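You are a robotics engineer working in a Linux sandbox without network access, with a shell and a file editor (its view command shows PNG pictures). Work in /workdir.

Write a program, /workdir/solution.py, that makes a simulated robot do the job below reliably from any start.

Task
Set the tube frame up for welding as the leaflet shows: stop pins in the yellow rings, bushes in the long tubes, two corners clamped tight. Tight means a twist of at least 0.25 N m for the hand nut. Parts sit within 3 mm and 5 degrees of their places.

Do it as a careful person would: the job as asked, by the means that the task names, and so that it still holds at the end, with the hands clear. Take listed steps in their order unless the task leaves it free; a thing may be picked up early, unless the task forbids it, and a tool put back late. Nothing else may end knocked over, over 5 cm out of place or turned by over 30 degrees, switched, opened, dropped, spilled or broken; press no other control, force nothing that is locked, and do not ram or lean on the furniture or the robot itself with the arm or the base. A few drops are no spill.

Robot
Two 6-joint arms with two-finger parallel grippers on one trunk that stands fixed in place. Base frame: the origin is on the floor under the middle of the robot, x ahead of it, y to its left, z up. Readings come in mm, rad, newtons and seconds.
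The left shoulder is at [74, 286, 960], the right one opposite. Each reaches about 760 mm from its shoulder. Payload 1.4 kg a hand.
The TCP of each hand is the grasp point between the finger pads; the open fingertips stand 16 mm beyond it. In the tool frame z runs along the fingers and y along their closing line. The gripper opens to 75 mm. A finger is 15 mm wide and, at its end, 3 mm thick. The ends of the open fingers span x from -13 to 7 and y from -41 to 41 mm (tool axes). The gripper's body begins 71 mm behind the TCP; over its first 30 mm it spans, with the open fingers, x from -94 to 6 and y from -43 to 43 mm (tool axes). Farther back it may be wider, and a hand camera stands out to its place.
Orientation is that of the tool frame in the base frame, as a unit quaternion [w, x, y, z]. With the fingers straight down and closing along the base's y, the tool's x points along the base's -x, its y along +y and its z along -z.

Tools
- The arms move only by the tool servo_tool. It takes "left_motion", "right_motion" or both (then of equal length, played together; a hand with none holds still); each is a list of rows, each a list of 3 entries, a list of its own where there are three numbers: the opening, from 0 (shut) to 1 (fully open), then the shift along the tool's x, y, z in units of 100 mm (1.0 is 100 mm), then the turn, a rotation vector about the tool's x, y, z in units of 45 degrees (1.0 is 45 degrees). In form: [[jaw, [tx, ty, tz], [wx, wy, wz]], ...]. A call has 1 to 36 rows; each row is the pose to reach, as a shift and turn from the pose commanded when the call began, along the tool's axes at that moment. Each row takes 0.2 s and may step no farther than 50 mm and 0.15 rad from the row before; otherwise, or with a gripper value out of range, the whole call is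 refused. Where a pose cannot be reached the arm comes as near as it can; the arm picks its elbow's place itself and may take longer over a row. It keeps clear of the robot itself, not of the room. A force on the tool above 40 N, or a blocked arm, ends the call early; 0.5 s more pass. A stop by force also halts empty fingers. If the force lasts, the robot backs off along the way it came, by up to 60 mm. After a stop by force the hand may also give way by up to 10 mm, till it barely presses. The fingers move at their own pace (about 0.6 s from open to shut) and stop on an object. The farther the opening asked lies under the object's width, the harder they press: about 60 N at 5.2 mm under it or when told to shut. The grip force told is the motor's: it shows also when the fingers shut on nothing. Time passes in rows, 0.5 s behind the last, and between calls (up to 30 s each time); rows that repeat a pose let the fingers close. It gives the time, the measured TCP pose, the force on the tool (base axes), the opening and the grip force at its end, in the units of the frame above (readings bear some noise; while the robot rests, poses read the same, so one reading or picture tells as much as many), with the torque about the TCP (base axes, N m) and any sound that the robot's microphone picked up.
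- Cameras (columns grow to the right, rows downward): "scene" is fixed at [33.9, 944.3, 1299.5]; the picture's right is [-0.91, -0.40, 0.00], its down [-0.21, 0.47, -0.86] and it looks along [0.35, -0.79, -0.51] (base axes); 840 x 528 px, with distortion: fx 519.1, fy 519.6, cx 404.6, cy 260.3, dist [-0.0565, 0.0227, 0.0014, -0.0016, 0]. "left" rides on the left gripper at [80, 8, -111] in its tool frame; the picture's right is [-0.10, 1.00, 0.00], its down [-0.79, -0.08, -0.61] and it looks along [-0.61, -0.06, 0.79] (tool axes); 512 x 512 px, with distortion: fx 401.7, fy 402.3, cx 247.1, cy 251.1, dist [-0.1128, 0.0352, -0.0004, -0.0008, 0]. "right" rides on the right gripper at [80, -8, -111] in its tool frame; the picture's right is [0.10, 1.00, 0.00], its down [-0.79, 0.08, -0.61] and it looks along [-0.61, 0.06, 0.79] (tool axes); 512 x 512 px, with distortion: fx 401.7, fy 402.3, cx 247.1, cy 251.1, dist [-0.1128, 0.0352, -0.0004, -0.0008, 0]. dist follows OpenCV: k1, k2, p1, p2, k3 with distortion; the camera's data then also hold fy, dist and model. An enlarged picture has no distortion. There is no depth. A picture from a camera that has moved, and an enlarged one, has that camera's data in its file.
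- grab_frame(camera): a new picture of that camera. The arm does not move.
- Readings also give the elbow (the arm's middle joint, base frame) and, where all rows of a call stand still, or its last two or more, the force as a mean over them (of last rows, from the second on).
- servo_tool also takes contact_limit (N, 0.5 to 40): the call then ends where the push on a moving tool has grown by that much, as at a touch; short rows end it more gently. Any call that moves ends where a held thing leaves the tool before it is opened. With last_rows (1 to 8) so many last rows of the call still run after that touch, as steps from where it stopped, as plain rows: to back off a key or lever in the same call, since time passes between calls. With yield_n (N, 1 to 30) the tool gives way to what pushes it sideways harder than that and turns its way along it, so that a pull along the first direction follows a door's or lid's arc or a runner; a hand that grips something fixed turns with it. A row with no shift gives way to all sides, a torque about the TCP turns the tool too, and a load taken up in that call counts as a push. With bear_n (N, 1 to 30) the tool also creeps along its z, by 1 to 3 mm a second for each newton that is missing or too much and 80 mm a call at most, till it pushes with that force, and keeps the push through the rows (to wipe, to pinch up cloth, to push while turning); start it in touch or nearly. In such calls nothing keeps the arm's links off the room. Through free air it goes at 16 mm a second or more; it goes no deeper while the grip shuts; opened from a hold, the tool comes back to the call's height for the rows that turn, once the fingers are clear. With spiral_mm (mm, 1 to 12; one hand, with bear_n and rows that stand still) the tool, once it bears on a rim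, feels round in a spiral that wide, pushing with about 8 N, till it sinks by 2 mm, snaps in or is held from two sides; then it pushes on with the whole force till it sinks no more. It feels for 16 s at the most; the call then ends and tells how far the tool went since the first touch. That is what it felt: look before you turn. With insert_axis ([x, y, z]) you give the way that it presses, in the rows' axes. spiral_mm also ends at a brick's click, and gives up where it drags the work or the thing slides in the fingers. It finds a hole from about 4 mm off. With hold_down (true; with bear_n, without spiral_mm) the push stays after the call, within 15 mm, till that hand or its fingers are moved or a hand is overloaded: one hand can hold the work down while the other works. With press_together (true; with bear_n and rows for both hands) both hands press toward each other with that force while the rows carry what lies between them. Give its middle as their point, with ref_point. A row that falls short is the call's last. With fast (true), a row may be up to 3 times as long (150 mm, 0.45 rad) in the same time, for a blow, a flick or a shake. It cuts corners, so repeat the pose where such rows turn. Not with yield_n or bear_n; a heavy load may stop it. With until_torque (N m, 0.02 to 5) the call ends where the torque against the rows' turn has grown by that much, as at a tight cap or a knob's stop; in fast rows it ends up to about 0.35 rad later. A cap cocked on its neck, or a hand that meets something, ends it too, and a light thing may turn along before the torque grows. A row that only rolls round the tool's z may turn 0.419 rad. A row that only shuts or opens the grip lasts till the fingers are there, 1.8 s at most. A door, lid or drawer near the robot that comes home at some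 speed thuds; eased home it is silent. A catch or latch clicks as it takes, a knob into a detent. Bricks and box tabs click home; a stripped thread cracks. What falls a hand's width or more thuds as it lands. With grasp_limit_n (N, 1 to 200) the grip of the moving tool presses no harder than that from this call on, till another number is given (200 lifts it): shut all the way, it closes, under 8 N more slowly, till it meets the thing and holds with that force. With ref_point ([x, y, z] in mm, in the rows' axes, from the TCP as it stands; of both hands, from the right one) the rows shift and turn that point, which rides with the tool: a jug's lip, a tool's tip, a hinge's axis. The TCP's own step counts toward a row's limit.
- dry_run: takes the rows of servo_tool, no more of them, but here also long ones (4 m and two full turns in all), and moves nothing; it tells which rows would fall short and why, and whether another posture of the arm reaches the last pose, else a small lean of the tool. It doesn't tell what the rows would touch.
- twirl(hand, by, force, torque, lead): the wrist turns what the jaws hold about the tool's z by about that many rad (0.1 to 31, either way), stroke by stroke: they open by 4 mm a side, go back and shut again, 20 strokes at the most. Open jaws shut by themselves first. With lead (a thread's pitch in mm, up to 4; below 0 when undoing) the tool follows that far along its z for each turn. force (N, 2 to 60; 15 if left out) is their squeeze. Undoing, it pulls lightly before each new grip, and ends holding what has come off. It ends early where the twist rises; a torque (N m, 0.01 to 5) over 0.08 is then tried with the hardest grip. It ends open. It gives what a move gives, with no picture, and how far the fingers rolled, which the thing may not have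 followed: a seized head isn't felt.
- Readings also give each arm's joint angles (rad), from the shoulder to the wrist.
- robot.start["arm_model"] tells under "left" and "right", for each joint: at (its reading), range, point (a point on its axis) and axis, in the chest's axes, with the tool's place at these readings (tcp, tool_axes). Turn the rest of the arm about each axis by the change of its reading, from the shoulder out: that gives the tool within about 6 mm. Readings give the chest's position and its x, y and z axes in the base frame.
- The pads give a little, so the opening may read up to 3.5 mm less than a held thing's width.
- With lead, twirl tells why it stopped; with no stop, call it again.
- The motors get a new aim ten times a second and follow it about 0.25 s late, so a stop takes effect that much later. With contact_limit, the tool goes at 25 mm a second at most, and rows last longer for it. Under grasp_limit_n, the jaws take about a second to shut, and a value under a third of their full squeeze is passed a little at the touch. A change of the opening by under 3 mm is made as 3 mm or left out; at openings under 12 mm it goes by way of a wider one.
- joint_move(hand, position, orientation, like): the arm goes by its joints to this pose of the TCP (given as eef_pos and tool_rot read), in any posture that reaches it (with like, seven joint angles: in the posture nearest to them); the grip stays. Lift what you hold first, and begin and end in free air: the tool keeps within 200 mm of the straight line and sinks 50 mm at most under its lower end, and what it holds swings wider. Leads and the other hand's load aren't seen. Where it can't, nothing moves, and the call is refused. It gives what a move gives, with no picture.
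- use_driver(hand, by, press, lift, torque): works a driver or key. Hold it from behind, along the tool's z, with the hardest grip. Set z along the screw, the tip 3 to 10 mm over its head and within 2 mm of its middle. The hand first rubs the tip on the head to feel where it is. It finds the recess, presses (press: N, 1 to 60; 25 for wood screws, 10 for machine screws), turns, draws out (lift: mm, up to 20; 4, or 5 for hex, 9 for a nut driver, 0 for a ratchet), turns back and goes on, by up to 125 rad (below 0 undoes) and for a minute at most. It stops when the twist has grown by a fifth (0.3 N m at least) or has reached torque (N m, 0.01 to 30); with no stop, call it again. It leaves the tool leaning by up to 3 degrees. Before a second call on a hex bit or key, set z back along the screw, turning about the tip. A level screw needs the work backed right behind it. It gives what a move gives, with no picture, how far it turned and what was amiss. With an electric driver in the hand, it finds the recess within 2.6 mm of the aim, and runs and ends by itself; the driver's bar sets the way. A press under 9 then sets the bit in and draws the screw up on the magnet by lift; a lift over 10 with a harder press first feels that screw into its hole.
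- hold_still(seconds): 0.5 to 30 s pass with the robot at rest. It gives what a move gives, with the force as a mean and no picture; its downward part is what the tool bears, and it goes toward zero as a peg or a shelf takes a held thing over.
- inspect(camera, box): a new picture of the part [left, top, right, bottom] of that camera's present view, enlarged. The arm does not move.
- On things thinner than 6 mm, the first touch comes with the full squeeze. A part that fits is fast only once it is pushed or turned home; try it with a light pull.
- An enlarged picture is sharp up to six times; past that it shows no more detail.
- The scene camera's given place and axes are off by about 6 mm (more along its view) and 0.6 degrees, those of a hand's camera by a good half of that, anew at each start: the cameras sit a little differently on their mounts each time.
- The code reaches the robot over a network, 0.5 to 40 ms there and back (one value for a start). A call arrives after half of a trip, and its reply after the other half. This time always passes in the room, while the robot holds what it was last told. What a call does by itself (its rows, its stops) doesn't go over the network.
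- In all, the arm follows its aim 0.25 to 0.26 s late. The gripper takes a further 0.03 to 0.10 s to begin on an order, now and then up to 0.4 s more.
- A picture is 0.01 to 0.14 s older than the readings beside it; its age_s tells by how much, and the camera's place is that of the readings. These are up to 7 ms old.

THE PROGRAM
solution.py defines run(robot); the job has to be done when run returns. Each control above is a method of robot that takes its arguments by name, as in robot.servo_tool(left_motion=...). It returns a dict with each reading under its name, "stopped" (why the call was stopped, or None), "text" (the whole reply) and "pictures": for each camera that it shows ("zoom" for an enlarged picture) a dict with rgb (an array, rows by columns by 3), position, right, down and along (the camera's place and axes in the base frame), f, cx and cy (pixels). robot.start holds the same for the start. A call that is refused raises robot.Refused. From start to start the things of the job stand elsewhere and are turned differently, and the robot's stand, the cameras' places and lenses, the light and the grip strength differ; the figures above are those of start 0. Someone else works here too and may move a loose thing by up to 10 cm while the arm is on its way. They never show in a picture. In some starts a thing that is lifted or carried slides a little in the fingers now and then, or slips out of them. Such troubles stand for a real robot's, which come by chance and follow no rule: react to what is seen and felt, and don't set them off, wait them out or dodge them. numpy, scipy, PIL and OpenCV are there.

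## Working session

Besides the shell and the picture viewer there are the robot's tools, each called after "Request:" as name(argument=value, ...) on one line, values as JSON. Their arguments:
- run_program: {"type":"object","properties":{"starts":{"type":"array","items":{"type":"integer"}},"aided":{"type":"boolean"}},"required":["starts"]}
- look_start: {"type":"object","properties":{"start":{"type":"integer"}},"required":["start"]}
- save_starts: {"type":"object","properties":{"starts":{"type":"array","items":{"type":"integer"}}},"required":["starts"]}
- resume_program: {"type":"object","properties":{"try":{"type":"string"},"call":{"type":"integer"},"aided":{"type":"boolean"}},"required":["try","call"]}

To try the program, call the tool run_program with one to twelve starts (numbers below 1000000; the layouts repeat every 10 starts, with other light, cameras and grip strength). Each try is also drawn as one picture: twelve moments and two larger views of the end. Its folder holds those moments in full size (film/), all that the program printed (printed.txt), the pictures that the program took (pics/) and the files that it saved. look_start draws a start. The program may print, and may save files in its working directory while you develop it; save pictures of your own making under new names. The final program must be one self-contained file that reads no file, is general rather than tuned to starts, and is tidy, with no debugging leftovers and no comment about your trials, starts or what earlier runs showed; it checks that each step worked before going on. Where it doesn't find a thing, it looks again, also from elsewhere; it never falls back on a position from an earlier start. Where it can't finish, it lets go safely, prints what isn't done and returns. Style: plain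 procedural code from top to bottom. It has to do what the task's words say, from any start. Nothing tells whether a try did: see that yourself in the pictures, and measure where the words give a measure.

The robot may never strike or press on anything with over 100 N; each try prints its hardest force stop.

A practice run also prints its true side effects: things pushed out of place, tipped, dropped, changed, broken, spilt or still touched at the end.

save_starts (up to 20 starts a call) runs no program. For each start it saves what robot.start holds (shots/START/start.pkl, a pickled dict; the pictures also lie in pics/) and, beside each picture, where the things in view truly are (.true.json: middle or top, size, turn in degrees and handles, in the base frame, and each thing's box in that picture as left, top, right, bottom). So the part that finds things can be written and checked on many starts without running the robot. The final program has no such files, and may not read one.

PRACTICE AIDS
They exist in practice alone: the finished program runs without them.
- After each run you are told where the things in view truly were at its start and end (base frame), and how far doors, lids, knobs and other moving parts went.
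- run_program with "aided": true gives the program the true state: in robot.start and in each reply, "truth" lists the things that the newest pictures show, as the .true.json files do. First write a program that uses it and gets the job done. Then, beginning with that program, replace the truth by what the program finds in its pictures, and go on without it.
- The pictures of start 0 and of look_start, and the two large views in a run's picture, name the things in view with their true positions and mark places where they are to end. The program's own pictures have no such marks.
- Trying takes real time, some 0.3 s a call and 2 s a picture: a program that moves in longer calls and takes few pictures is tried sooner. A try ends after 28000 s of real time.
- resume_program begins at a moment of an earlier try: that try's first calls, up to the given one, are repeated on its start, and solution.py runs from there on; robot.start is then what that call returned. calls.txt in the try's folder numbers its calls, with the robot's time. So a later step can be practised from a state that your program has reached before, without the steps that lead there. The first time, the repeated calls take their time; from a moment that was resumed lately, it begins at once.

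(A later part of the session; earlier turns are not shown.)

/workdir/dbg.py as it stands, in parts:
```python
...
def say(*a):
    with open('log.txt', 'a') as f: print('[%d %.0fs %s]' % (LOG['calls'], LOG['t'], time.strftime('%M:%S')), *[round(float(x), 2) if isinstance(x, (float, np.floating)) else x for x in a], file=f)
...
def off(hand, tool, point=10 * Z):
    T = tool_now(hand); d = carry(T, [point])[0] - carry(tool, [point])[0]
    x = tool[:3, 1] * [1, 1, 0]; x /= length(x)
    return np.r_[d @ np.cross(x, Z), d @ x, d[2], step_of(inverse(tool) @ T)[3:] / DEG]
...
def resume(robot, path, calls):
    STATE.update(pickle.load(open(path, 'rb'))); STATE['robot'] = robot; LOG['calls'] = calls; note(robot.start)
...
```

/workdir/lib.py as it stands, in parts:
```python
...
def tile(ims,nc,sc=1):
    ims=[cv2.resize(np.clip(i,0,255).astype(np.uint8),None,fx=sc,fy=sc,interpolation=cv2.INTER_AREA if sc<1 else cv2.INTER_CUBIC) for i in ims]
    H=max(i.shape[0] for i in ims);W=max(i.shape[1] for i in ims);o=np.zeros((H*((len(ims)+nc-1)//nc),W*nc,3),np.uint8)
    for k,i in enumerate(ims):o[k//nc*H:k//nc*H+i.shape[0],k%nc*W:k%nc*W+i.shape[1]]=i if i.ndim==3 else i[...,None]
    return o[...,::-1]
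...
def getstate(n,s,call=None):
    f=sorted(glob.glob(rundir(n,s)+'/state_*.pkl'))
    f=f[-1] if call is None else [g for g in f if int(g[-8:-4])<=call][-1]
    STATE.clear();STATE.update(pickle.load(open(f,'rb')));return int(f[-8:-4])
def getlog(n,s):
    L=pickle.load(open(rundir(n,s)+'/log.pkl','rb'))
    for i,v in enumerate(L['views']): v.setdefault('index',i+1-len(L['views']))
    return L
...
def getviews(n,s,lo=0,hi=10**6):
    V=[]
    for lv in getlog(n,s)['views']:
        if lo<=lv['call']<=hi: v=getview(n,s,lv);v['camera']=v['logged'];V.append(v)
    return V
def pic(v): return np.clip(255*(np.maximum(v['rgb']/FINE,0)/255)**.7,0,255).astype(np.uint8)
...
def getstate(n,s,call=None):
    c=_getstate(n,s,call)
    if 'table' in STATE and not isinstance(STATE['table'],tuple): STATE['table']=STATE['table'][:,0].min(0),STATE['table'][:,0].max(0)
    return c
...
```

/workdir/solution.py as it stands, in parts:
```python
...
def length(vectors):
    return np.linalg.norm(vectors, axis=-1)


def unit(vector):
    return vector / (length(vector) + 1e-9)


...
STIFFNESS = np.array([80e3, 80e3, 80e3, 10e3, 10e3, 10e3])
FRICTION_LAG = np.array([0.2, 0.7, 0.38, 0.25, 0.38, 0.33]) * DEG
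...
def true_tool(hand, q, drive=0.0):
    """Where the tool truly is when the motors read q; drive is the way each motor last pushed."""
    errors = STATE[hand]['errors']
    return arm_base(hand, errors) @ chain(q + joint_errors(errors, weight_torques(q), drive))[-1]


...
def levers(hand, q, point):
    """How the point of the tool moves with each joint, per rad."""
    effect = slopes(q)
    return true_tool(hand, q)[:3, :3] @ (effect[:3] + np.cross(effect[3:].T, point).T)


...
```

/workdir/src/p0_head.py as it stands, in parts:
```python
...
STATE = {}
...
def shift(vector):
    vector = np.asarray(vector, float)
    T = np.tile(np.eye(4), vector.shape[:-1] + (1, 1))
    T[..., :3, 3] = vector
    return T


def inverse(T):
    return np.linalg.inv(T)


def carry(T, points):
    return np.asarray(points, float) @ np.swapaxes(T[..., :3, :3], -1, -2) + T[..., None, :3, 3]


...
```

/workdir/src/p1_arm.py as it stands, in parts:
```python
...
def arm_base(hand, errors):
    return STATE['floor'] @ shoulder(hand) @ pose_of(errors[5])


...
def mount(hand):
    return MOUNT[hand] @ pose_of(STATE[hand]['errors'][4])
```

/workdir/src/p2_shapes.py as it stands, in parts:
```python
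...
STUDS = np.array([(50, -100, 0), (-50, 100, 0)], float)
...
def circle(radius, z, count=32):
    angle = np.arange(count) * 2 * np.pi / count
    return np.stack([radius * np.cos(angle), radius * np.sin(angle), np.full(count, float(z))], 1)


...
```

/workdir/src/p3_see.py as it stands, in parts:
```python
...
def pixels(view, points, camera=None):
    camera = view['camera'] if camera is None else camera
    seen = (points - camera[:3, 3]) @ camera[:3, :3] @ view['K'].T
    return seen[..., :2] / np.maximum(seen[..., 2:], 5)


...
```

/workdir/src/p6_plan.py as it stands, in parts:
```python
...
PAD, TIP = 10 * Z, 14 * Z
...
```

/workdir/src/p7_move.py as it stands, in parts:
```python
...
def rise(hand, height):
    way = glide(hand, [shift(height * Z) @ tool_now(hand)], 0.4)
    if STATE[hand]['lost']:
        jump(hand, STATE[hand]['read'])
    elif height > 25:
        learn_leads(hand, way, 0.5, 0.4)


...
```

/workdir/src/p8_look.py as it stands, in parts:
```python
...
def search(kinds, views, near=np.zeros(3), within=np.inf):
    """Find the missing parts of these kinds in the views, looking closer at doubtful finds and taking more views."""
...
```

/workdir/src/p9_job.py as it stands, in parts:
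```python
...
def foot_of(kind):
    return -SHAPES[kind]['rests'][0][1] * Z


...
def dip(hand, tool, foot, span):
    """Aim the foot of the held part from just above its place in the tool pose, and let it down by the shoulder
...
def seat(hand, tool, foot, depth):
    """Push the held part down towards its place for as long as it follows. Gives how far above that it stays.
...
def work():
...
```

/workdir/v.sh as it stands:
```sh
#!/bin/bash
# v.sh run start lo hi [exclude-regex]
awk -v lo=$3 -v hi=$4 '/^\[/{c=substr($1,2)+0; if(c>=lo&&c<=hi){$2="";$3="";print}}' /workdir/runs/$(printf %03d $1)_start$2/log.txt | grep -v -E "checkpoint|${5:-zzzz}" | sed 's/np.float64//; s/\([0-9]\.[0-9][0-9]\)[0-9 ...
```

```bash
cd /workdir && ./v.sh 29 97 1001 1040 'trim|settled' 150; ./v.sh 29 97 868 890 'trim|settled' 150; ./v.sh 24 77 725 760 'trim|settled' 150; cat > t106.py <<'E'
from lib import *
n,s=map(int,sys.argv[1:3]);calls=list(map(int,sys.argv[3:]));getstate(n,s,calls[0])
ims=[]
for c in calls:
    v=getviews(n,s,c,c)[0];im=pic(v).copy()
    for st in STUDS:
        for z in (60,):
            for a in pixels(v,st+circle(4.5,z,12)): cv2.circle(im,tuple(np.round(a*16).astype(int).tolist()),8,(0,255,0),-1,cv2.LINE_AA,4)
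    p=pixels(v,carry(v['camera']@inverse(mount(v['hand'])),[PAD]))[0].astype(int)
    print(c,v['camera'][:3,3],p,im.shape)
    ims.append(cv2.resize(im[max(p[1]-140,0):p[1]+140,p[0]-140:p[0]+140],(560,560),interpolation=cv2.INTER_CUBIC))
cv2.imwrite('/tmp/m.png',tile(ims,3))
E
python3 t106.py 29 97 733 741 750
```

```text
[1001 sight [ 2.05 0.24 0.59 -0. 0.17 -0.24]
[1001 INSPECT long tube 0.99 [-75.01 0.18 12.29] 90.32 0.4 0.32
[1001 INSPECT long tube 0.99 [75.86 -0.12 12.5 ] -90.09 0.58 0.09
[1001 INSPECT short tube 0.94 [ 1.2 -125.16 12.57] 180.0 1.21 0.0
[1001 INSPECT short tube 0.93 [ 0.58 125.72 12.29] 0.01 0.74 0.01
[1001 INSPECT bar 0.94 [ 50.32 -99.64 32.1 ] 46.32 0.49 1.32
[1001 INSPECT bar 0.92 [-49.84 100.81 31.96] 44.96 0.82 0.04
[1001 MOVE washer [ 281.23 -383.67 -29.5 ] [-50. 100.] right 3.4 [44/0>44/0 gaps [8, 8]]
[1006 seen washer 0.98 [-0. -0. -0.] [0.74 0.23 0.12]
[1014 closed 24.0 [ 1.19 0.47 0.79 0.01 -0.53 0.31]
[1019 grip 0.48 0.96 [ 1.22 -0.17 0.06 -0.27]
[1024 dip [2.77 0.35 8.17] [ 0.38 -0.12 -0.27 0.12 0.34 0.37] [ 0.01 1.91 -0.07 -0.37 -0.11 0.08]
[1025 pushed [ 0.84 1.67 20.07 0.02 0.02 0.02] [-0.25 2.71 0.7 -3.19 -0.25 0.08]
[1026 PLUMB [-1.88 1.85 17.65 0.04 0.75 0.23] [-0.11 0.76 0.3 2.39 -0.19 -0.05]
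[1027 pushed [-1.39 0.82 8.23 0.21 0.77 0.02] [-0.09 0.66 0.07 -0.84 -0.34 0.13]
[1028 pushed [-0.59 -0.09 0.69 0.32 0.67 0.12] [-0.02 1.25 0.3 -1.57 -0.35 0.11]
[1031 sight [ 0.54 -0.67 -0.25 0.05 0.06 0.07]
[1031 PUT washer 1.01 [ 0. -0. -0.] [-0.22 -0.07 0.34]
[1031 MOVE nut [-186.84 -285.97 -19. ] [ 50. -100.] right 0.2 [0/0>0/0 gaps [8, 8]]
[1034 seen nut 1.0 [-0. -0. -0.72] [ 0.42 -1.39 0.19]
[1037 closed 38.5 [-0.17 -0.7 -1.03 -0.28 0.54 0.06]
[868 sight [ 0.41 0.14 -0.27 -0.01 0.05 -0. ]
[868 INSPECT long tube 1.0 [-75.11 -0.13 12.31] 90.33 0.3 0.33
[868 INSPECT long tube 0.99 [75.88 -0.38 12.45] -90.06 0.7 0.06
[868 INSPECT short tube 0.96 [ 0.96 -125.15 12.55] -179.97 0.98 0.03
[868 INSPECT short tube 0.93 [ 0.74 125.62 12.32] 0.07 0.82 0.07
[868 INSPECT bar 0.94 [ 50.34 -99.44 32.05] 46.32 0.66 1.32
[868 INSPECT bar 0.92 [-49.95 100.7 31.99] 45.04 0.7 0.04
[868 MOVE washer [ 276.57 -380.27 -29.5 ] [-50. 100.] right 2.9 [44/0>44/0 gaps [8, 8]]
[871 seen washer 1.02 [-0. -0. -0.] [-0.68 -1.52 -0.76]
[875 closed 24.5 [-0.73 -0.43 -2.25 -0.13 0.03 -0.31]
[879 sight [ 0.08 0.5 -0.02 -0.03 0.02 -0. ]
[879 grip 0.99 0.99 [ 0.72 0.07 -0.89 -0.27]
[885 dip [2.63 0.36 7.22] [ 5.15 0.24 0.7 -0.03 -0.4 0.23] [ 0.1 1.39 -0.02 0.7 0. -0. ]
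[886 pushed [15.65 -1.34 20.32 0.36 -2.89 -0.32] [ 0.02 0.93 0.6 0.99 -0.2 0.11]
[887 grip 0.82 0.87 [ 0.78 -0.02 -0.96 -0.18]
[887 MISS 0 [11.62 8.96] -0.54 news [-0.43 0.29 -0.5 ]
[725 sight [-0.06 0.31 0.22 -0.01 0.04 0.03]
[725 PUT washer 0.86 [-0. -0. -0.] [0.45 0.33 0.12]
[725 MOVE washer [ 270.11 -378.82 -29.5 ] [-50. 100.] right 2.6 [38/0>38/0 gaps [8, 8]]
[727 seen washer 1.08 [-0. -0. -0.] [ 3.52 -0.86 0.24]
[734 closed 24.1 [ 0.78 -1.74 1.08 0.02 0.05 -0.1 ]
[737 sight [-0. 0.36 0.19 -0.06 0.05 0.04]
[737 grip 0.88 0.96 [ 0.47 0.15 -0.25 -0.11]
[742 dip [ 3.33 -0.35 7.04] [ 5.1 -0.43 0.65 0.04 -0.16 0.24] [0.11 1.46 0.19 0.5 0.13 0.04]
[743 pushed [15.12 -1.68 18.06 0.24 -2.3 -0.03] [0.09 0.55 0.72 0.78 0.14 0.06]
[744 pushed [15.96 -2.35 7.64 0.35 -2.41 -0.11] [ 0.1 0.3 0.24 -0.48 0.06 0.13]
[745 pushed [19.35 -3.25 1.37 0.51 -3.36 -0.12] [ 0.13 0.94 0.34 -0.4 0.04 0.1 ]
[746 sight [-0.15 0.24 0.14 -0.14 -0. -0.08]
[746 grip 0.9 0.94 [-0.38 0.15 0.62 -0.03]
[746 MISS 0 [14.78 9.97] -19.7 news [ 1.59 2.02 -0.5 ]
[753 dip [3.46 0.53 8.18] [ 4.95 2.03 0.8 -0.75 -0.93 0.13] [0.14 1.6 0.12 0.66 0.19 0.09]
[754 pushed [14.09 0.21 17.46 -0.47 -2.74 -0.04] [0.16 0.55 0.59 0.76 0.14 0.1 ]
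[755 pushed [14.68 0.87 6.36 -0.46 -2.36 -0.23] [ 0.01 0.19 0.4 -0.85 -0.05 0.12]
[756 pushed [19.73 -0.58 1.32 -0.29 -3.45 -0.21] [ 0.08 0.76 0.31 0.09 -0.03 0.11]
[757 sight [ 0.04 0.21 -0.23 -0.16 0.04 -0.05]
[757 grip 0.81 0.84 [-0.21 0.13 0.16 0.05]
[757 MISS 1 [13.64 12.78] -19.69 news [ 0.8 1.03 -0.5 ]
733 [ 178.79 -272.7    44.05] [265 249] (560, 560, 3)
741 [-141.17   -5.75  125.96] [265 249] (560, 560, 3)
750 [-128.33    7.77   70.86] [265 249] (560, 560, 3)
```

View /tmp/m.png

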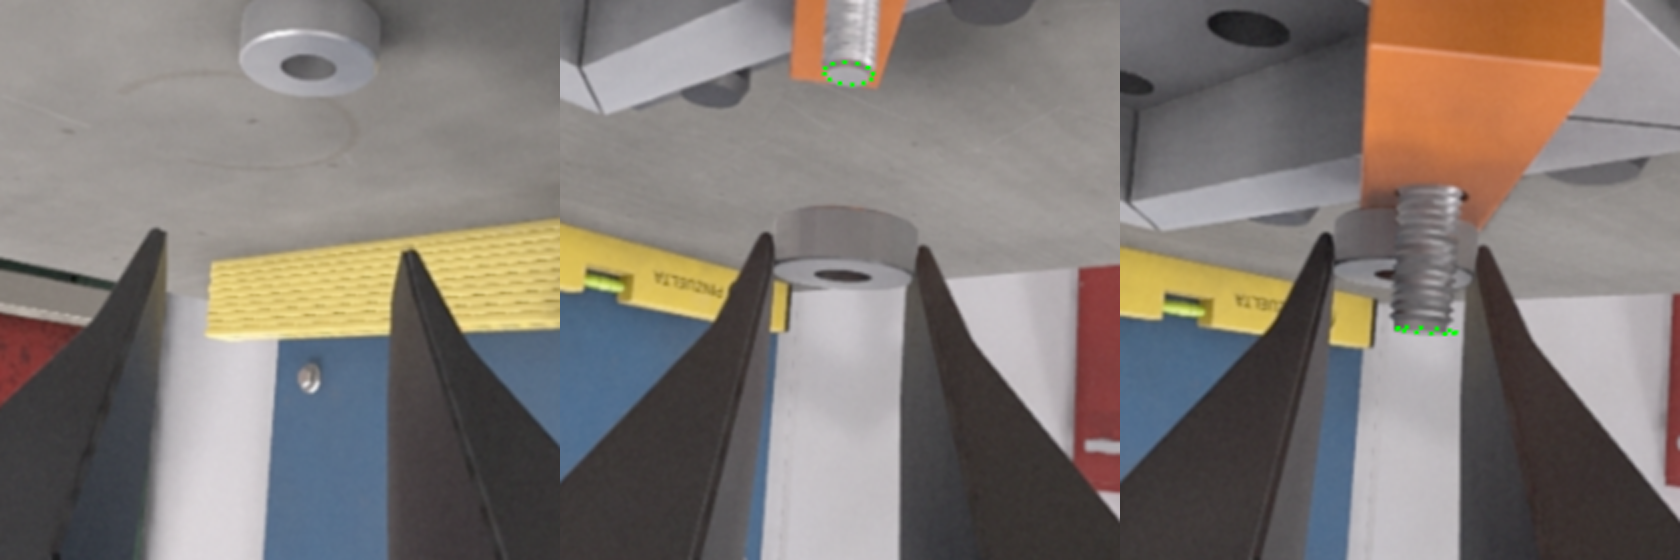

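```bash
cd /workdir && cat > t107.py <<'E'
import glob,re,sys,numpy as np
kind=sys.argv[1]
R=[]
for d in sorted(glob.glob('runs/0[2][2-9]_start*')):
    try: lines=open(d+'/log.txt').read().split('\n')
    except: continue
    cur=None
    for l in lines:
        if ' MOVE ' in l:
            cur=l if ' MOVE '+kind in l else None; n=0; dip=None
            if cur:
                lean=int(re.search(r'>(-?\d+)/',l).group(1))
        elif cur and ' dip ' in l:
            z=re.findall(r'\[([^\[\]]*)\]',l); dip=[np.array(x.split(),float) for x in z[1:3]]
        elif cur and dip and ('MISS' in l or 'PUT' in l or 'MISHAP' in l):
            R.append((d[5:],lean,n,'PUT' in l,*dip[0],*dip[1][:3])); n+=1; dip=None
            if 'MISS' not in l: cur=None
lo,hi=map(int,sys.argv[2:4])
S=[r for r in R if lo<=r[1]<=hi]
print(len(S),'dips; first tries',sum(r[2]==0 for r in S),'ok',sum(r[2]==0 and r[3] for r in S))
if len(sys.argv)>4:
  for r in S:
    if r[2]<2: print(r[0],r[1],r[2],'ok  ' if r[3] else 'MISS','aimed %.1f %.1f'%(r[4]-.35*r[6],r[5]),'ended %.1f %.1f %.1f'%r[7:10])
E
for k in washer bar pin bush; do for r in "-60 -15" "-14 14" "15 33" "34 60"; do echo -n "$k $r: "; python3 t107.py $k $r; done; done; python3 t107.py washer 34 60 v
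```

```text
washer -60 -15: 0 dips; first tries 0 ok 0
washer -14 14: 10 dips; first tries 10 ok 10
washer 15 33: 44 dips; first tries 38 ok 33
washer 34 60: 120 dips; first tries 39 ok 19
bar -60 -15: 5 dips; first tries 5 ok 5
bar -14 14: 40 dips; first tries 35 ok 31
bar 15 33: 36 dips; first tries 29 ok 24
bar 34 60: 45 dips; first tries 36 ok 31
pin -60 -15: 23 dips; first tries 22 ok 21
pin -14 14: 284 dips; first tries 264 ok 244
pin 15 33: 117 dips; first tries 116 ok 115
pin 34 60: 226 dips; first tries 190 ok 171
bush -60 -15: 3 dips; first tries 3 ok 3
bush -14 14: 25 dips; first tries 25 ok 25
bush 15 33: 30 dips; first tries 21 ok 16
bush 34 60: 73 dips; first tries 53 ok 45
120 dips; first tries 39 ok 19
022_start54 38 0 ok   aimed -0.5 -0.7 ended 0.2 -2.1 -1.2
022_start55 35 0 MISS aimed -1.8 0.1 ended -0.4 -0.4 -0.6
022_start55 35 1 MISS aimed -0.7 -0.2 ended 3.2 -2.2 1.4
022_start56 41 0 MISS aimed -0.1 -0.1 ended 2.9 -0.8 0.6
022_start56 41 1 MISS aimed -1.5 -0.1 ended 0.0 0.3 -1.1
022_start57 38 0 ok   aimed -0.3 0.2 ended -1.7 -0.0 -8.9
022_start58 38 0 MISS aimed -0.2 0.7 ended 0.3 -0.8 -0.4
022_start58 38 1 MISS aimed -1.2 -0.2 ended 2.1 0.6 0.9
023_start60 44 0 ok   aimed -1.4 -0.4 ended -2.1 0.9 -5.1
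023_start62 50 0 MISS aimed -0.8 0.6 ended 1.7 0.7 0.0
023_start62 50 1 MISS aimed -1.1 -0.1 ended 2.1 0.9 -0.2
023_start63 38 0 MISS aimed -0.7 0.0 ended 2.0 0.9 0.6
023_start63 38 1 MISS aimed -0.7 -0.0 ended -0.1 0.1 -1.4
023_start64 38 0 MISS aimed -1.1 -0.0 ended 2.9 0.5 0.8
023_start64 38 1 MISS aimed -0.9 -0.6 ended -0.6 -0.4 -1.2
023_start66 41 0 MISS aimed -1.2 0.1 ended -0.3 -0.6 -1.2
023_start66 41 1 MISS aimed -1.4 0.4 ended -0.7 0.1 -0.1
023_start68 41 0 MISS aimed -1.1 0.1 ended 0.1 0.7 0.1
023_start68 41 1 MISS aimed -0.9 0.6 ended 0.9 1.7 0.8
023_start69 38 0 ok   aimed -0.7 -0.0 ended -0.3 -0.4 -2.3
024_start70 44 0 ok   aimed -0.6 -0.8 ended 0.1 0.9 -0.7
024_start72 44 0 ok   aimed -0.8 -0.1 ended -0.7 -0.2 -0.3
024_start73 38 0 ok   aimed -0.2 0.3 ended -1.1 2.2 -6.3
024_start74 38 0 ok   aimed -0.6 -0.6 ended -0.3 0.4 -0.5
024_start75 35 0 ok   aimed 0.2 0.9 ended 0.6 0.2 -1.4
024_start77 38 0 MISS aimed 0.9 -0.3 ended 5.1 -0.4 0.7
024_start77 38 1 MISS aimed 0.6 0.5 ended 5.0 2.0 0.8
024_start78 38 0 MISS aimed -1.0 -0.1 ended 3.1 2.0 1.2
024_start78 38 1 MISS aimed 0.1 -1.0 ended 1.4 0.1 1.5
024_start79 38 0 MISS aimed -0.2 0.5 ended 3.6 3.3 1.1
024_start79 38 1 ok   aimed -0.8 -0.2 ended -0.6 -0.1 -5.2
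026_start80 44 0 MISS aimed -1.0 -0.8 ended 2.2 0.4 0.9
026_start80 44 1 MISS aimed -2.0 0.1 ended 0.5 -1.0 -0.0
026_start83 35 0 MISS aimed -0.6 0.5 ended 1.4 1.0 0.3
026_start83 35 1 ok   aimed -0.4 0.5 ended -0.3 1.6 -2.9
026_start84 38 0 ok   aimed -0.7 -0.5 ended -0.8 -1.1 -6.5
026_start85 35 0 ok   aimed -1.4 -0.3 ended -1.0 -0.5 -2.3
026_start86 41 0 ok   aimed -0.4 -0.0 ended -1.5 -0.1 -3.4
026_start87 38 0 MISS aimed -0.2 -0.2 ended 6.9 -0.6 1.9
026_start87 38 1 MISS aimed 0.5 -0.5 ended 8.5 0.4 2.4
026_start87 44 0 ok   aimed 0.5 0.5 ended 0.3 0.3 -0.4
026_start89 38 0 ok   aimed -1.2 0.1 ended -1.2 0.7 -9.0
027_start82 50 0 MISS aimed -1.3 0.7 ended 3.4 0.6 0.8
027_start82 50 1 MISS aimed -0.8 0.4 ended 2.8 1.8 0.3
029_start90 44 0 MISS aimed -1.4 -0.3 ended 0.8 0.4 0.7
029_start90 44 1 ok   aimed -1.9 -0.2 ended 0.1 -0.2 0.1
029_start92 41 0 MISS aimed -0.7 0.2 ended 1.7 1.8 1.4
029_start92 41 1 MISS aimed -0.6 0.4 ended 1.1 3.3 1.6
029_start93 41 0 MISS aimed -0.1 -0.3 ended 2.5 0.1 0.1
029_start93 41 1 ok   aimed -0.9 -0.7 ended -0.6 -1.1 -1.1
029_start94 38 0 ok   aimed -0.0 0.2 ended -1.1 -0.8 -6.4
029_start95 35 0 ok   aimed -0.9 0.2 ended -0.6 -0.2 -3.9
029_start96 41 0 ok   aimed -1.4 0.1 ended -1.4 0.6 -9.4
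029_start97 44 0 MISS aimed 0.6 0.3 ended 6.7 -0.1 0.5
029_start97 44 1 MISS aimed 1.6 0.9 ended 7.9 0.9 1.4
029_start97 44 0 MISS aimed 0.1 0.4 ended 5.2 0.2 0.7
029_start97 44 1 MISS aimed 0.5 0.4 ended 5.6 -0.1 1.1
029_start97 44 0 ok   aimed -0.1 0.3 ended 0.4 -0.1 -0.3
029_start99 38 0 ok   aimed 0.0 0.3 ended 1.3 0.4 -0.8
```

```bash
cd /workdir && grep -l spiral *.py old/*/*.py old/*.py 2>/dev/null; grep -l -i "spiral" runs/*/solution.py | head; cat tail_resume.py; cat > t108.py <<'E'
from lib import *
getstate(29,97,731)
L=getlog(29,97);m=[m for m in L['moves'] if m['call']==746][0]
J=levers('right',m['read'],np.array([0,0,14.]))
T=true_tool('right',m['read']);a=unit(np.cross(T[:3,1],Z));R=np.array([a,np.cross(Z,a),Z])
print(T[:3,2],a);J=R@J;print(J)
C=J/STIFFNESS@J.T;print(C);print(np.linalg.inv(C));print('friction N',FRICTION_LAG*STIFFNESS/length(J.T))
E
python3 t108.py
```

```text
runs/013_start1/solution.py
runs/014_start1/solution.py

def _run(robot):
    resume(robot, STATEFILE, CALLS)
    count = len([t for t in STATE['things'] if t['placed']])
    global next_step
    real = next_step
    next_step = lambda: len([t for t in STATE['things'] if t['placed']]) < count + MORE and real()
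    work()
[ 0.49  0.5  -0.72] [ 0.7   0.71 -0.  ]
[[  18.45 -127.59 -390.35 -211.89   -6.68    0.  ]
 [ 349.04    1.66   27.13   15.74 -180.11   44.  ]
 [ -10.48 -320.4  -323.24 -145.34   -5.09    0.28]]
[[ 6.61 -0.27  5.17]
 [-0.27  4.99 -0.3 ]
 [ 5.17 -0.3   4.71]]
[[ 1.08 -0.01 -1.18]
 [-0.01  0.2   0.03]
 [-1.18  0.03  1.51]]
friction N [0.8  2.83 1.05 0.17 0.37 1.31]
```

```bash
cd /workdir && cat build.py && cat > tail_exp.py <<'E'

def _run(robot):
    resume(robot, STATEFILE, CALLS)
    def insert_exp(hand, left, seen, depth):
        arm, kind = STATE[hand], STATE[hand]['held']['kind']
        mouth = shift(depth * Z) @ left
        target, aim = carry(mouth, [foot_of(kind)])[0], seen @ mouth
        ahead = unit((target - arm_base(hand, arm['errors'])[:3, 3]) * [1, 1, 0])
        foot = carry(arm['grip'], [foot_of(kind)])[0]
        base = aim @ inverse(arm['grip'])
        for peck in TRIALS:
            tool = shift(peck[0] * ahead + peck[1] * np.cross(Z, ahead)) @ base
            say('TRIAL', peck)
            dip(hand, tool, foot, 0)
            say('  DIPPED', off(hand, base, foot)[:3])
            if off(hand, base, foot)[0] < 5:
                r = seat(hand, shift(-depth * Z) @ tool, foot, depth)
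                say('  RESULT', r, off(hand, base, foot)[:3])
            for _ in range(3):
                z = off(hand, base, foot)[2]
                if z < 9: rise(hand, 14 - z)
        raise KeyboardInterrupt
    globals()['insert'] = insert_exp
    work()
E
cat > tail_args.py <<'E'
STATEFILE, CALLS, MORE = '/workdir/runs/029_start97/state_0731.pkl', 731, 1
TRIALS = [(0,0),(-1.5,0),(-3,0),(-4.5,0),(-6,0),(-1.5,0),(-3,0),(-4.5,0),(-3,1),(-3,-1),(-2,1.5),(-2,-1.5),(-7.5,0)]
E
python3 build.py tail_exp.py tail_args.py
```

```text
import sys,glob
s=''.join(open(f).read() for f in sorted(glob.glob('/workdir/src/p*.py')))
if sys.argv[1:]==['final']: s=''.join(l for l in s.splitlines(True) if not l.rstrip().endswith('# DBG'))
else:
    s+=open('/workdir/dbg.py').read()
    for f in sys.argv[1:]: s+=open(f).read()
open('/workdir/solution.py','w').write(s);compile(s,'solution.py','exec');print(len(s.splitlines()),'lines')
2451 lines
```

Request:
resume_program(try="029_start97", call=731)

```text
start 97: the program ran to its end; ended at 1375 s after 142 calls; force stops 0; side effects: ff washer0 is still touched; picture: runs/030_start97/film.png
truly, at the start (base frame, mm): stop pin middle [247.0, -394.0, 760.0], turned -19.0 degrees; stop pin middle [356.0, -661.0, 760.0], turned -71.0 degrees; stop pin middle [534.0, -337.0, 760.0], turned 28.0 degrees; stop pin middle [514.0, -714.0, 760.0], turned -91.0 degrees; stop pin middle [562.0, -536.0, 760.0], turned 0.0 degrees; stop pin middle [292.0, -533.0, 760.0], turned 142.0 degrees; stop pin middle [459.0, -719.0, 760.0], turned -111.0 degrees; stop pin middle [291.0, -603.0, 760.0], turned 104.0 degrees; long tube middle [404.0, 310.0, 752.0], turned 176.0 degrees; long tube middle [401.0, 30.0,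 752.0], turned 8.0 degrees; short tube middle [394.0, 229.0, 752.0], turned -172.0 degrees; short tube middle [522.0, 139.0, 752.0], turned -156.0 degrees; bronze bush middle [586.0, -475.0, 759.0], turned -78.0 degrees; clamp bar middle [397.0, -446.0, 747.0], turned 79.0 degrees; thick washer middle [651.0, -578.0, 744.0], turned -103.0 degrees; bronze bush middle [256.0, -474.0, 759.0], turned -100.0 degrees
truly, at the end (base frame, mm): stop pin middle [330.0, -350.0, 775.0], turned -88.0 degrees; stop pin middle [280.0, -100.0, 775.0], turned 78.0 degrees; stop pin middle [480.0, -300.0, 775.0], turned -2.0 degrees; stop pin middle [330.0, -50.0, 775.0], turned 39.0 degrees; stop pin middle [480.0, -100.0, 775.0], turned 31.0 degrees; stop pin middle [430.0, -350.0, 775.0], turned -57.0 degrees; stop pin middle [430.0, -50.0, 775.0], turned -91.0 degrees; stop pin middle [280.0, -300.0, 775.0], turned -86.0 degrees; long tube middle [305.0, -200.0, 786.0], turned -90.0 degrees; long tube middle [456.0, -200.0, 786.0], turned 90.0 degrees; short tube middle [381.0, -325.0, 786.0], turned 0.0 degrees; short tube middle [381.0, -74.0, 786.0], turned 180.0 degrees; bronze bush middle [455.0, -200.0, 794.0], turned -58.0 degrees; clamp bar middle [430.0, -300.0, 806.0], turned -134.0 degrees; thick washer middle [330.0, -100.0, 852.0], turned -5.0 degrees; bronze bush middle [305.0, -200.0, 794.0], turned 38.0 degrees
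.py", line 2449, in _run
    work()
    ~~~~^^
  File "solution.py", line 2357, in work
    if STATE['setbacks'] > 18 or step > 150 or not next_step():
                                                   ~~~~~~~~~^^
  File "solution.py", line 2328, in next_step
    set_one(kind)
    ~~~~~~~^^^^^^
  File "solution.py", line 2271, in set_one
    put(move)
    ~~~^^^^^^
  File "solution.py", line 2034, in put
    insert(hand, left, as_arm_sees(view), depth)
    ~~~~~~^^^^^^^^^^^^^^^^^^^^^^^^^^^^^^^^^^^^^^
  File "solution.py", line 2447, in insert_exp
    raise KeyboardInterrupt
KeyboardInterrupt
```

```bash
cd /workdir; ./v.sh 30 97 731 900 'trim|settled' 150
```

```text
[731 MOVE washer [ 272.67 -379.3 -29.5 ] [-50. 100.] right 2.8 [44/0>44/0 gaps [8, 8]]
[733 seen washer 0.98 [-0. -0. -0.] [ 0.05 0.14 -0.01]
[738 closed 24.5 [ 1.71 1.38 -0.09 -0.18 -0.61 0.24]
[742 grip 0.93 0.94 [ 0.55 -0.22 -0.99 -0.28]
[742 TRIAL (0, 0)
[750 dip [2.25 0.18 5.71] [ 5.45 1.02 0.8 -0.72 -0.45 0.29] [0.16 1.23 0.22 1.04 0.09 0.13]
[750 DIPPED [5.45 1.02 0.8 ]
[751 TRIAL (-1.5, 0)
[760 dip [ 3.09 -0.63 8.87] [ 0.4 -1.12 -0.62 0.14 -0.88 0.24] [ 0.25 1.72 -0.14 -0.2 -0.17 0.18]
[760 DIPPED [-1.09 -0.95 -0.62]
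[761 pushed [ 0.57 -0.82 19.5 0.17 -1.48 0.35] [ 0.23 2.73 0.67 -2.71 -0.16 0.03]
[762 PLUMB [-1.13 0.17 18.62 -0.05 -1.16 0.38] [0.15 0.82 0.72 2.49 0.22 0.06]
[762 RESULT 18.62 [-2.62 0.34 -2.38]
[763 TRIAL (-3, 0)
[772 dip [ 3.71 -1.28 9.38] [ 0.7 -0.6 -5.48 -0.02 -0.4 0.51] [ 0.18 0.43 -0.1 0.58 -0.15 0.05]
[772 DIPPED [-2.28 -0.27 -5.48]
[773 pushed [ 2.01 0.67 0.35 -0.06 -0.81 0.18] [-0.03 1.02 0.27 -0.81 -0.33 0.05]
[773 RESULT 0.35 [ -0.97 1.01 -20.65]
[774 TRIAL (-4.5, 0)
[778 dip [2.57 0.28 7.37] [ 2.22 0.21 -3.78 -0.4 1.84 0.67] [ 0.09 0.59 -0.05 0.46 -0.12 0.05]
[778 DIPPED [-2.25 0.71 -3.78]
[779 pushed [ 2.18 -1.01 8.18 -0.29 1.85 0.66] [ 0.21 0.68 0.28 -0.82 -0.1 0.17]
[780 pushed [ 3.12 -0.31 0.77 -0.35 1.56 0.49] [ 0.09 1.16 0.36 -1.09 -0.12 0.18]
[780 RESULT 0.77 [ -1.35 0.2 -20.23]
[782 TRIAL (-6, 0)
[792 dip [2.62 1.12 8.1 ] [ 3.89 -0.5 -0.25 -0.22 -0.18 0.45] [ 0.19 1.07 -0.04 0.8 -0.1 0.13]
[792 DIPPED [-2.07 0.18 -0.25]
[793 pushed [ 3.89 -0.82 10.21 -0.05 0.18 0.34] [ 0.11 0.29 0.4 -0.82 -0.38 0.17]
[794 pushed [ 4.85 -0.59 0.67 -0.06 -0.1 0.42] [ 0.07 1.16 0.34 -1.03 -0.38 0.06]
[794 RESULT 0.67 [ -1.11 0.08 -20.33]
[795 TRIAL (-1.5, 0)
[800 dip [ 2.63 -0.37 6.55] [-0.69 0.15 -5.77 -0.3 1.41 0.49] [ 0.1 0.53 -0.04 0.21 -0.28 0.16]
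[800 DIPPED [-2.18 0.32 -5.77]
[801 pushed [ 0.17 -0.7 0.95 -0.25 1.25 0.56] [ 0.19 1.08 0.47 -1.27 -0.22 0.17]
[801 RESULT 0.95 [ -1.32 -0.53 -20.05]
[802 TRIAL (-3, 0)
[812 dip [ 4.07 -0.17 9.6 ] [ 7.25 -0.2 0.95 -0.36 -3.48 0.22] [0.34 1.07 0.24 1.34 0.36 0.09]
[812 DIPPED [4.27 0.14 0.95]
[813 pushed [18.19 -2.41 20.66 -0.02 -6.04 -0.19] [0.37 0.6 0.59 1.5 0.32 0.17]
[813 RESULT inf [15.21 -2.08 -0.34]
[814 TRIAL (-4.5, 0)
[820 dip [2.8 0.13 8.02] [ 1.94 -0.83 -4.7 -0.27 -0.42 0.44] [ 0.36 0.53 -0.06 1.04 0.25 0.24]
[820 DIPPED [-2.54 -0.32 -4.7 ]
[821 pushed [ 2.36 -0.85 6.1 -0.18 -0.42 0.4 ] [ 0.27 0.49 0.08 -0.32 0.1 0.2 ]
[822 pushed [ 3.29 -0.31 0.27 -0.24 -0.82 0.3 ] [ 0.18 1.22 0.09 -0.68 0.12 0.18]
[822 RESULT 0.27 [ -1.18 0.19 -20.73]
[823 TRIAL (-3, 1)
[827 dip [ 2.81 -0.36 8.17] [ 5.27 1.6 0.71 -1.41 0.66 0.52] [ 0.18 1.19 -0.07 0.61 0.12 0.16]
[827 DIPPED [2.4 2.93 0.71]
[828 pushed [15.44 -0.87 21.74 -1.09 -1.62 0.26] [0.31 1.11 0.91 0.29 0.16 0.23]
[828 RESULT inf [12.57 0.46 0.74]
[829 TRIAL (-3, -1)
[838 dip [2.82 0.51 8.02] [ 4.82 1.19 0.47 -0.52 -1.26 0.35] [0.26 1.2 0.02 0.94 0.2 0.16]
[838 DIPPED [1.72 0.53 0.47]
[839 pushed [15.67 -0.79 21.93 -0.19 -3.92 0.02] [0.28 1.15 0.79 0.86 0.18 0.17]
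[839 RESULT inf [12.58 -1.45 0.93]
[840 TRIAL (-2, 1.5)
[849 dip [3.66 0.11 8.34] [ 4.36 0.55 0.57 -0.38 -1.07 0.02] [0.37 1.11 0.27 0.79 0.24 0.07]
[849 DIPPED [2.54 2.26 0.57]
[850 pushed [14.82 -1.34 21.72 -0.05 -3.59 -0.37] [0.37 1.09 0.81 0.92 0.18 0.14]
[850 RESULT inf [13. 0.38 0.72]
[851 TRIAL (-2, -1.5)
[859 dip [3.25 0.28 8.28] [-0.09 1.04 -5.74 -0.61 -0.81 1.02] [ 0.22 0.49 0.01 0.42 0.11 -0.02]
[859 DIPPED [-2.24 -0.22 -5.74]
[860 pushed [ 1.09 -0.11 0.43 -0.46 -1.28 1.01] [ 0.35 1.05 0.26 -0.52 0.12 0.02]
[860 RESULT 0.43 [ -1.07 -1.38 -20.57]
[861 TRIAL (-7.5, 0)
[870 dip [2.84 0.17 8.3 ] [ 5.12 -0.4 -0.46 0.4 -1.28 0.23] [ 0.33 0.76 0.04 1.27 0.3 -0.06]
[870 DIPPED [-2.33 0.44 -0.46]
[871 pushed [ 5.45 -0.43 11.28 0.5 -1.23 0.11] [ 0.22 0.57 0.47 -0.84 0.13 -0.03]
[872 pushed [ 6.52 -1.43 0.31 0.63 -1.55 0.2 ] [ 0.34 1. 0.49 -0.95 0.11 -0.05]
[872 RESULT 0.31 [ -0.93 -0.58 -20.69]
[873 Traceback (most recent call last):
[873 memory 141 cpu 3.73 real 1590.41
```

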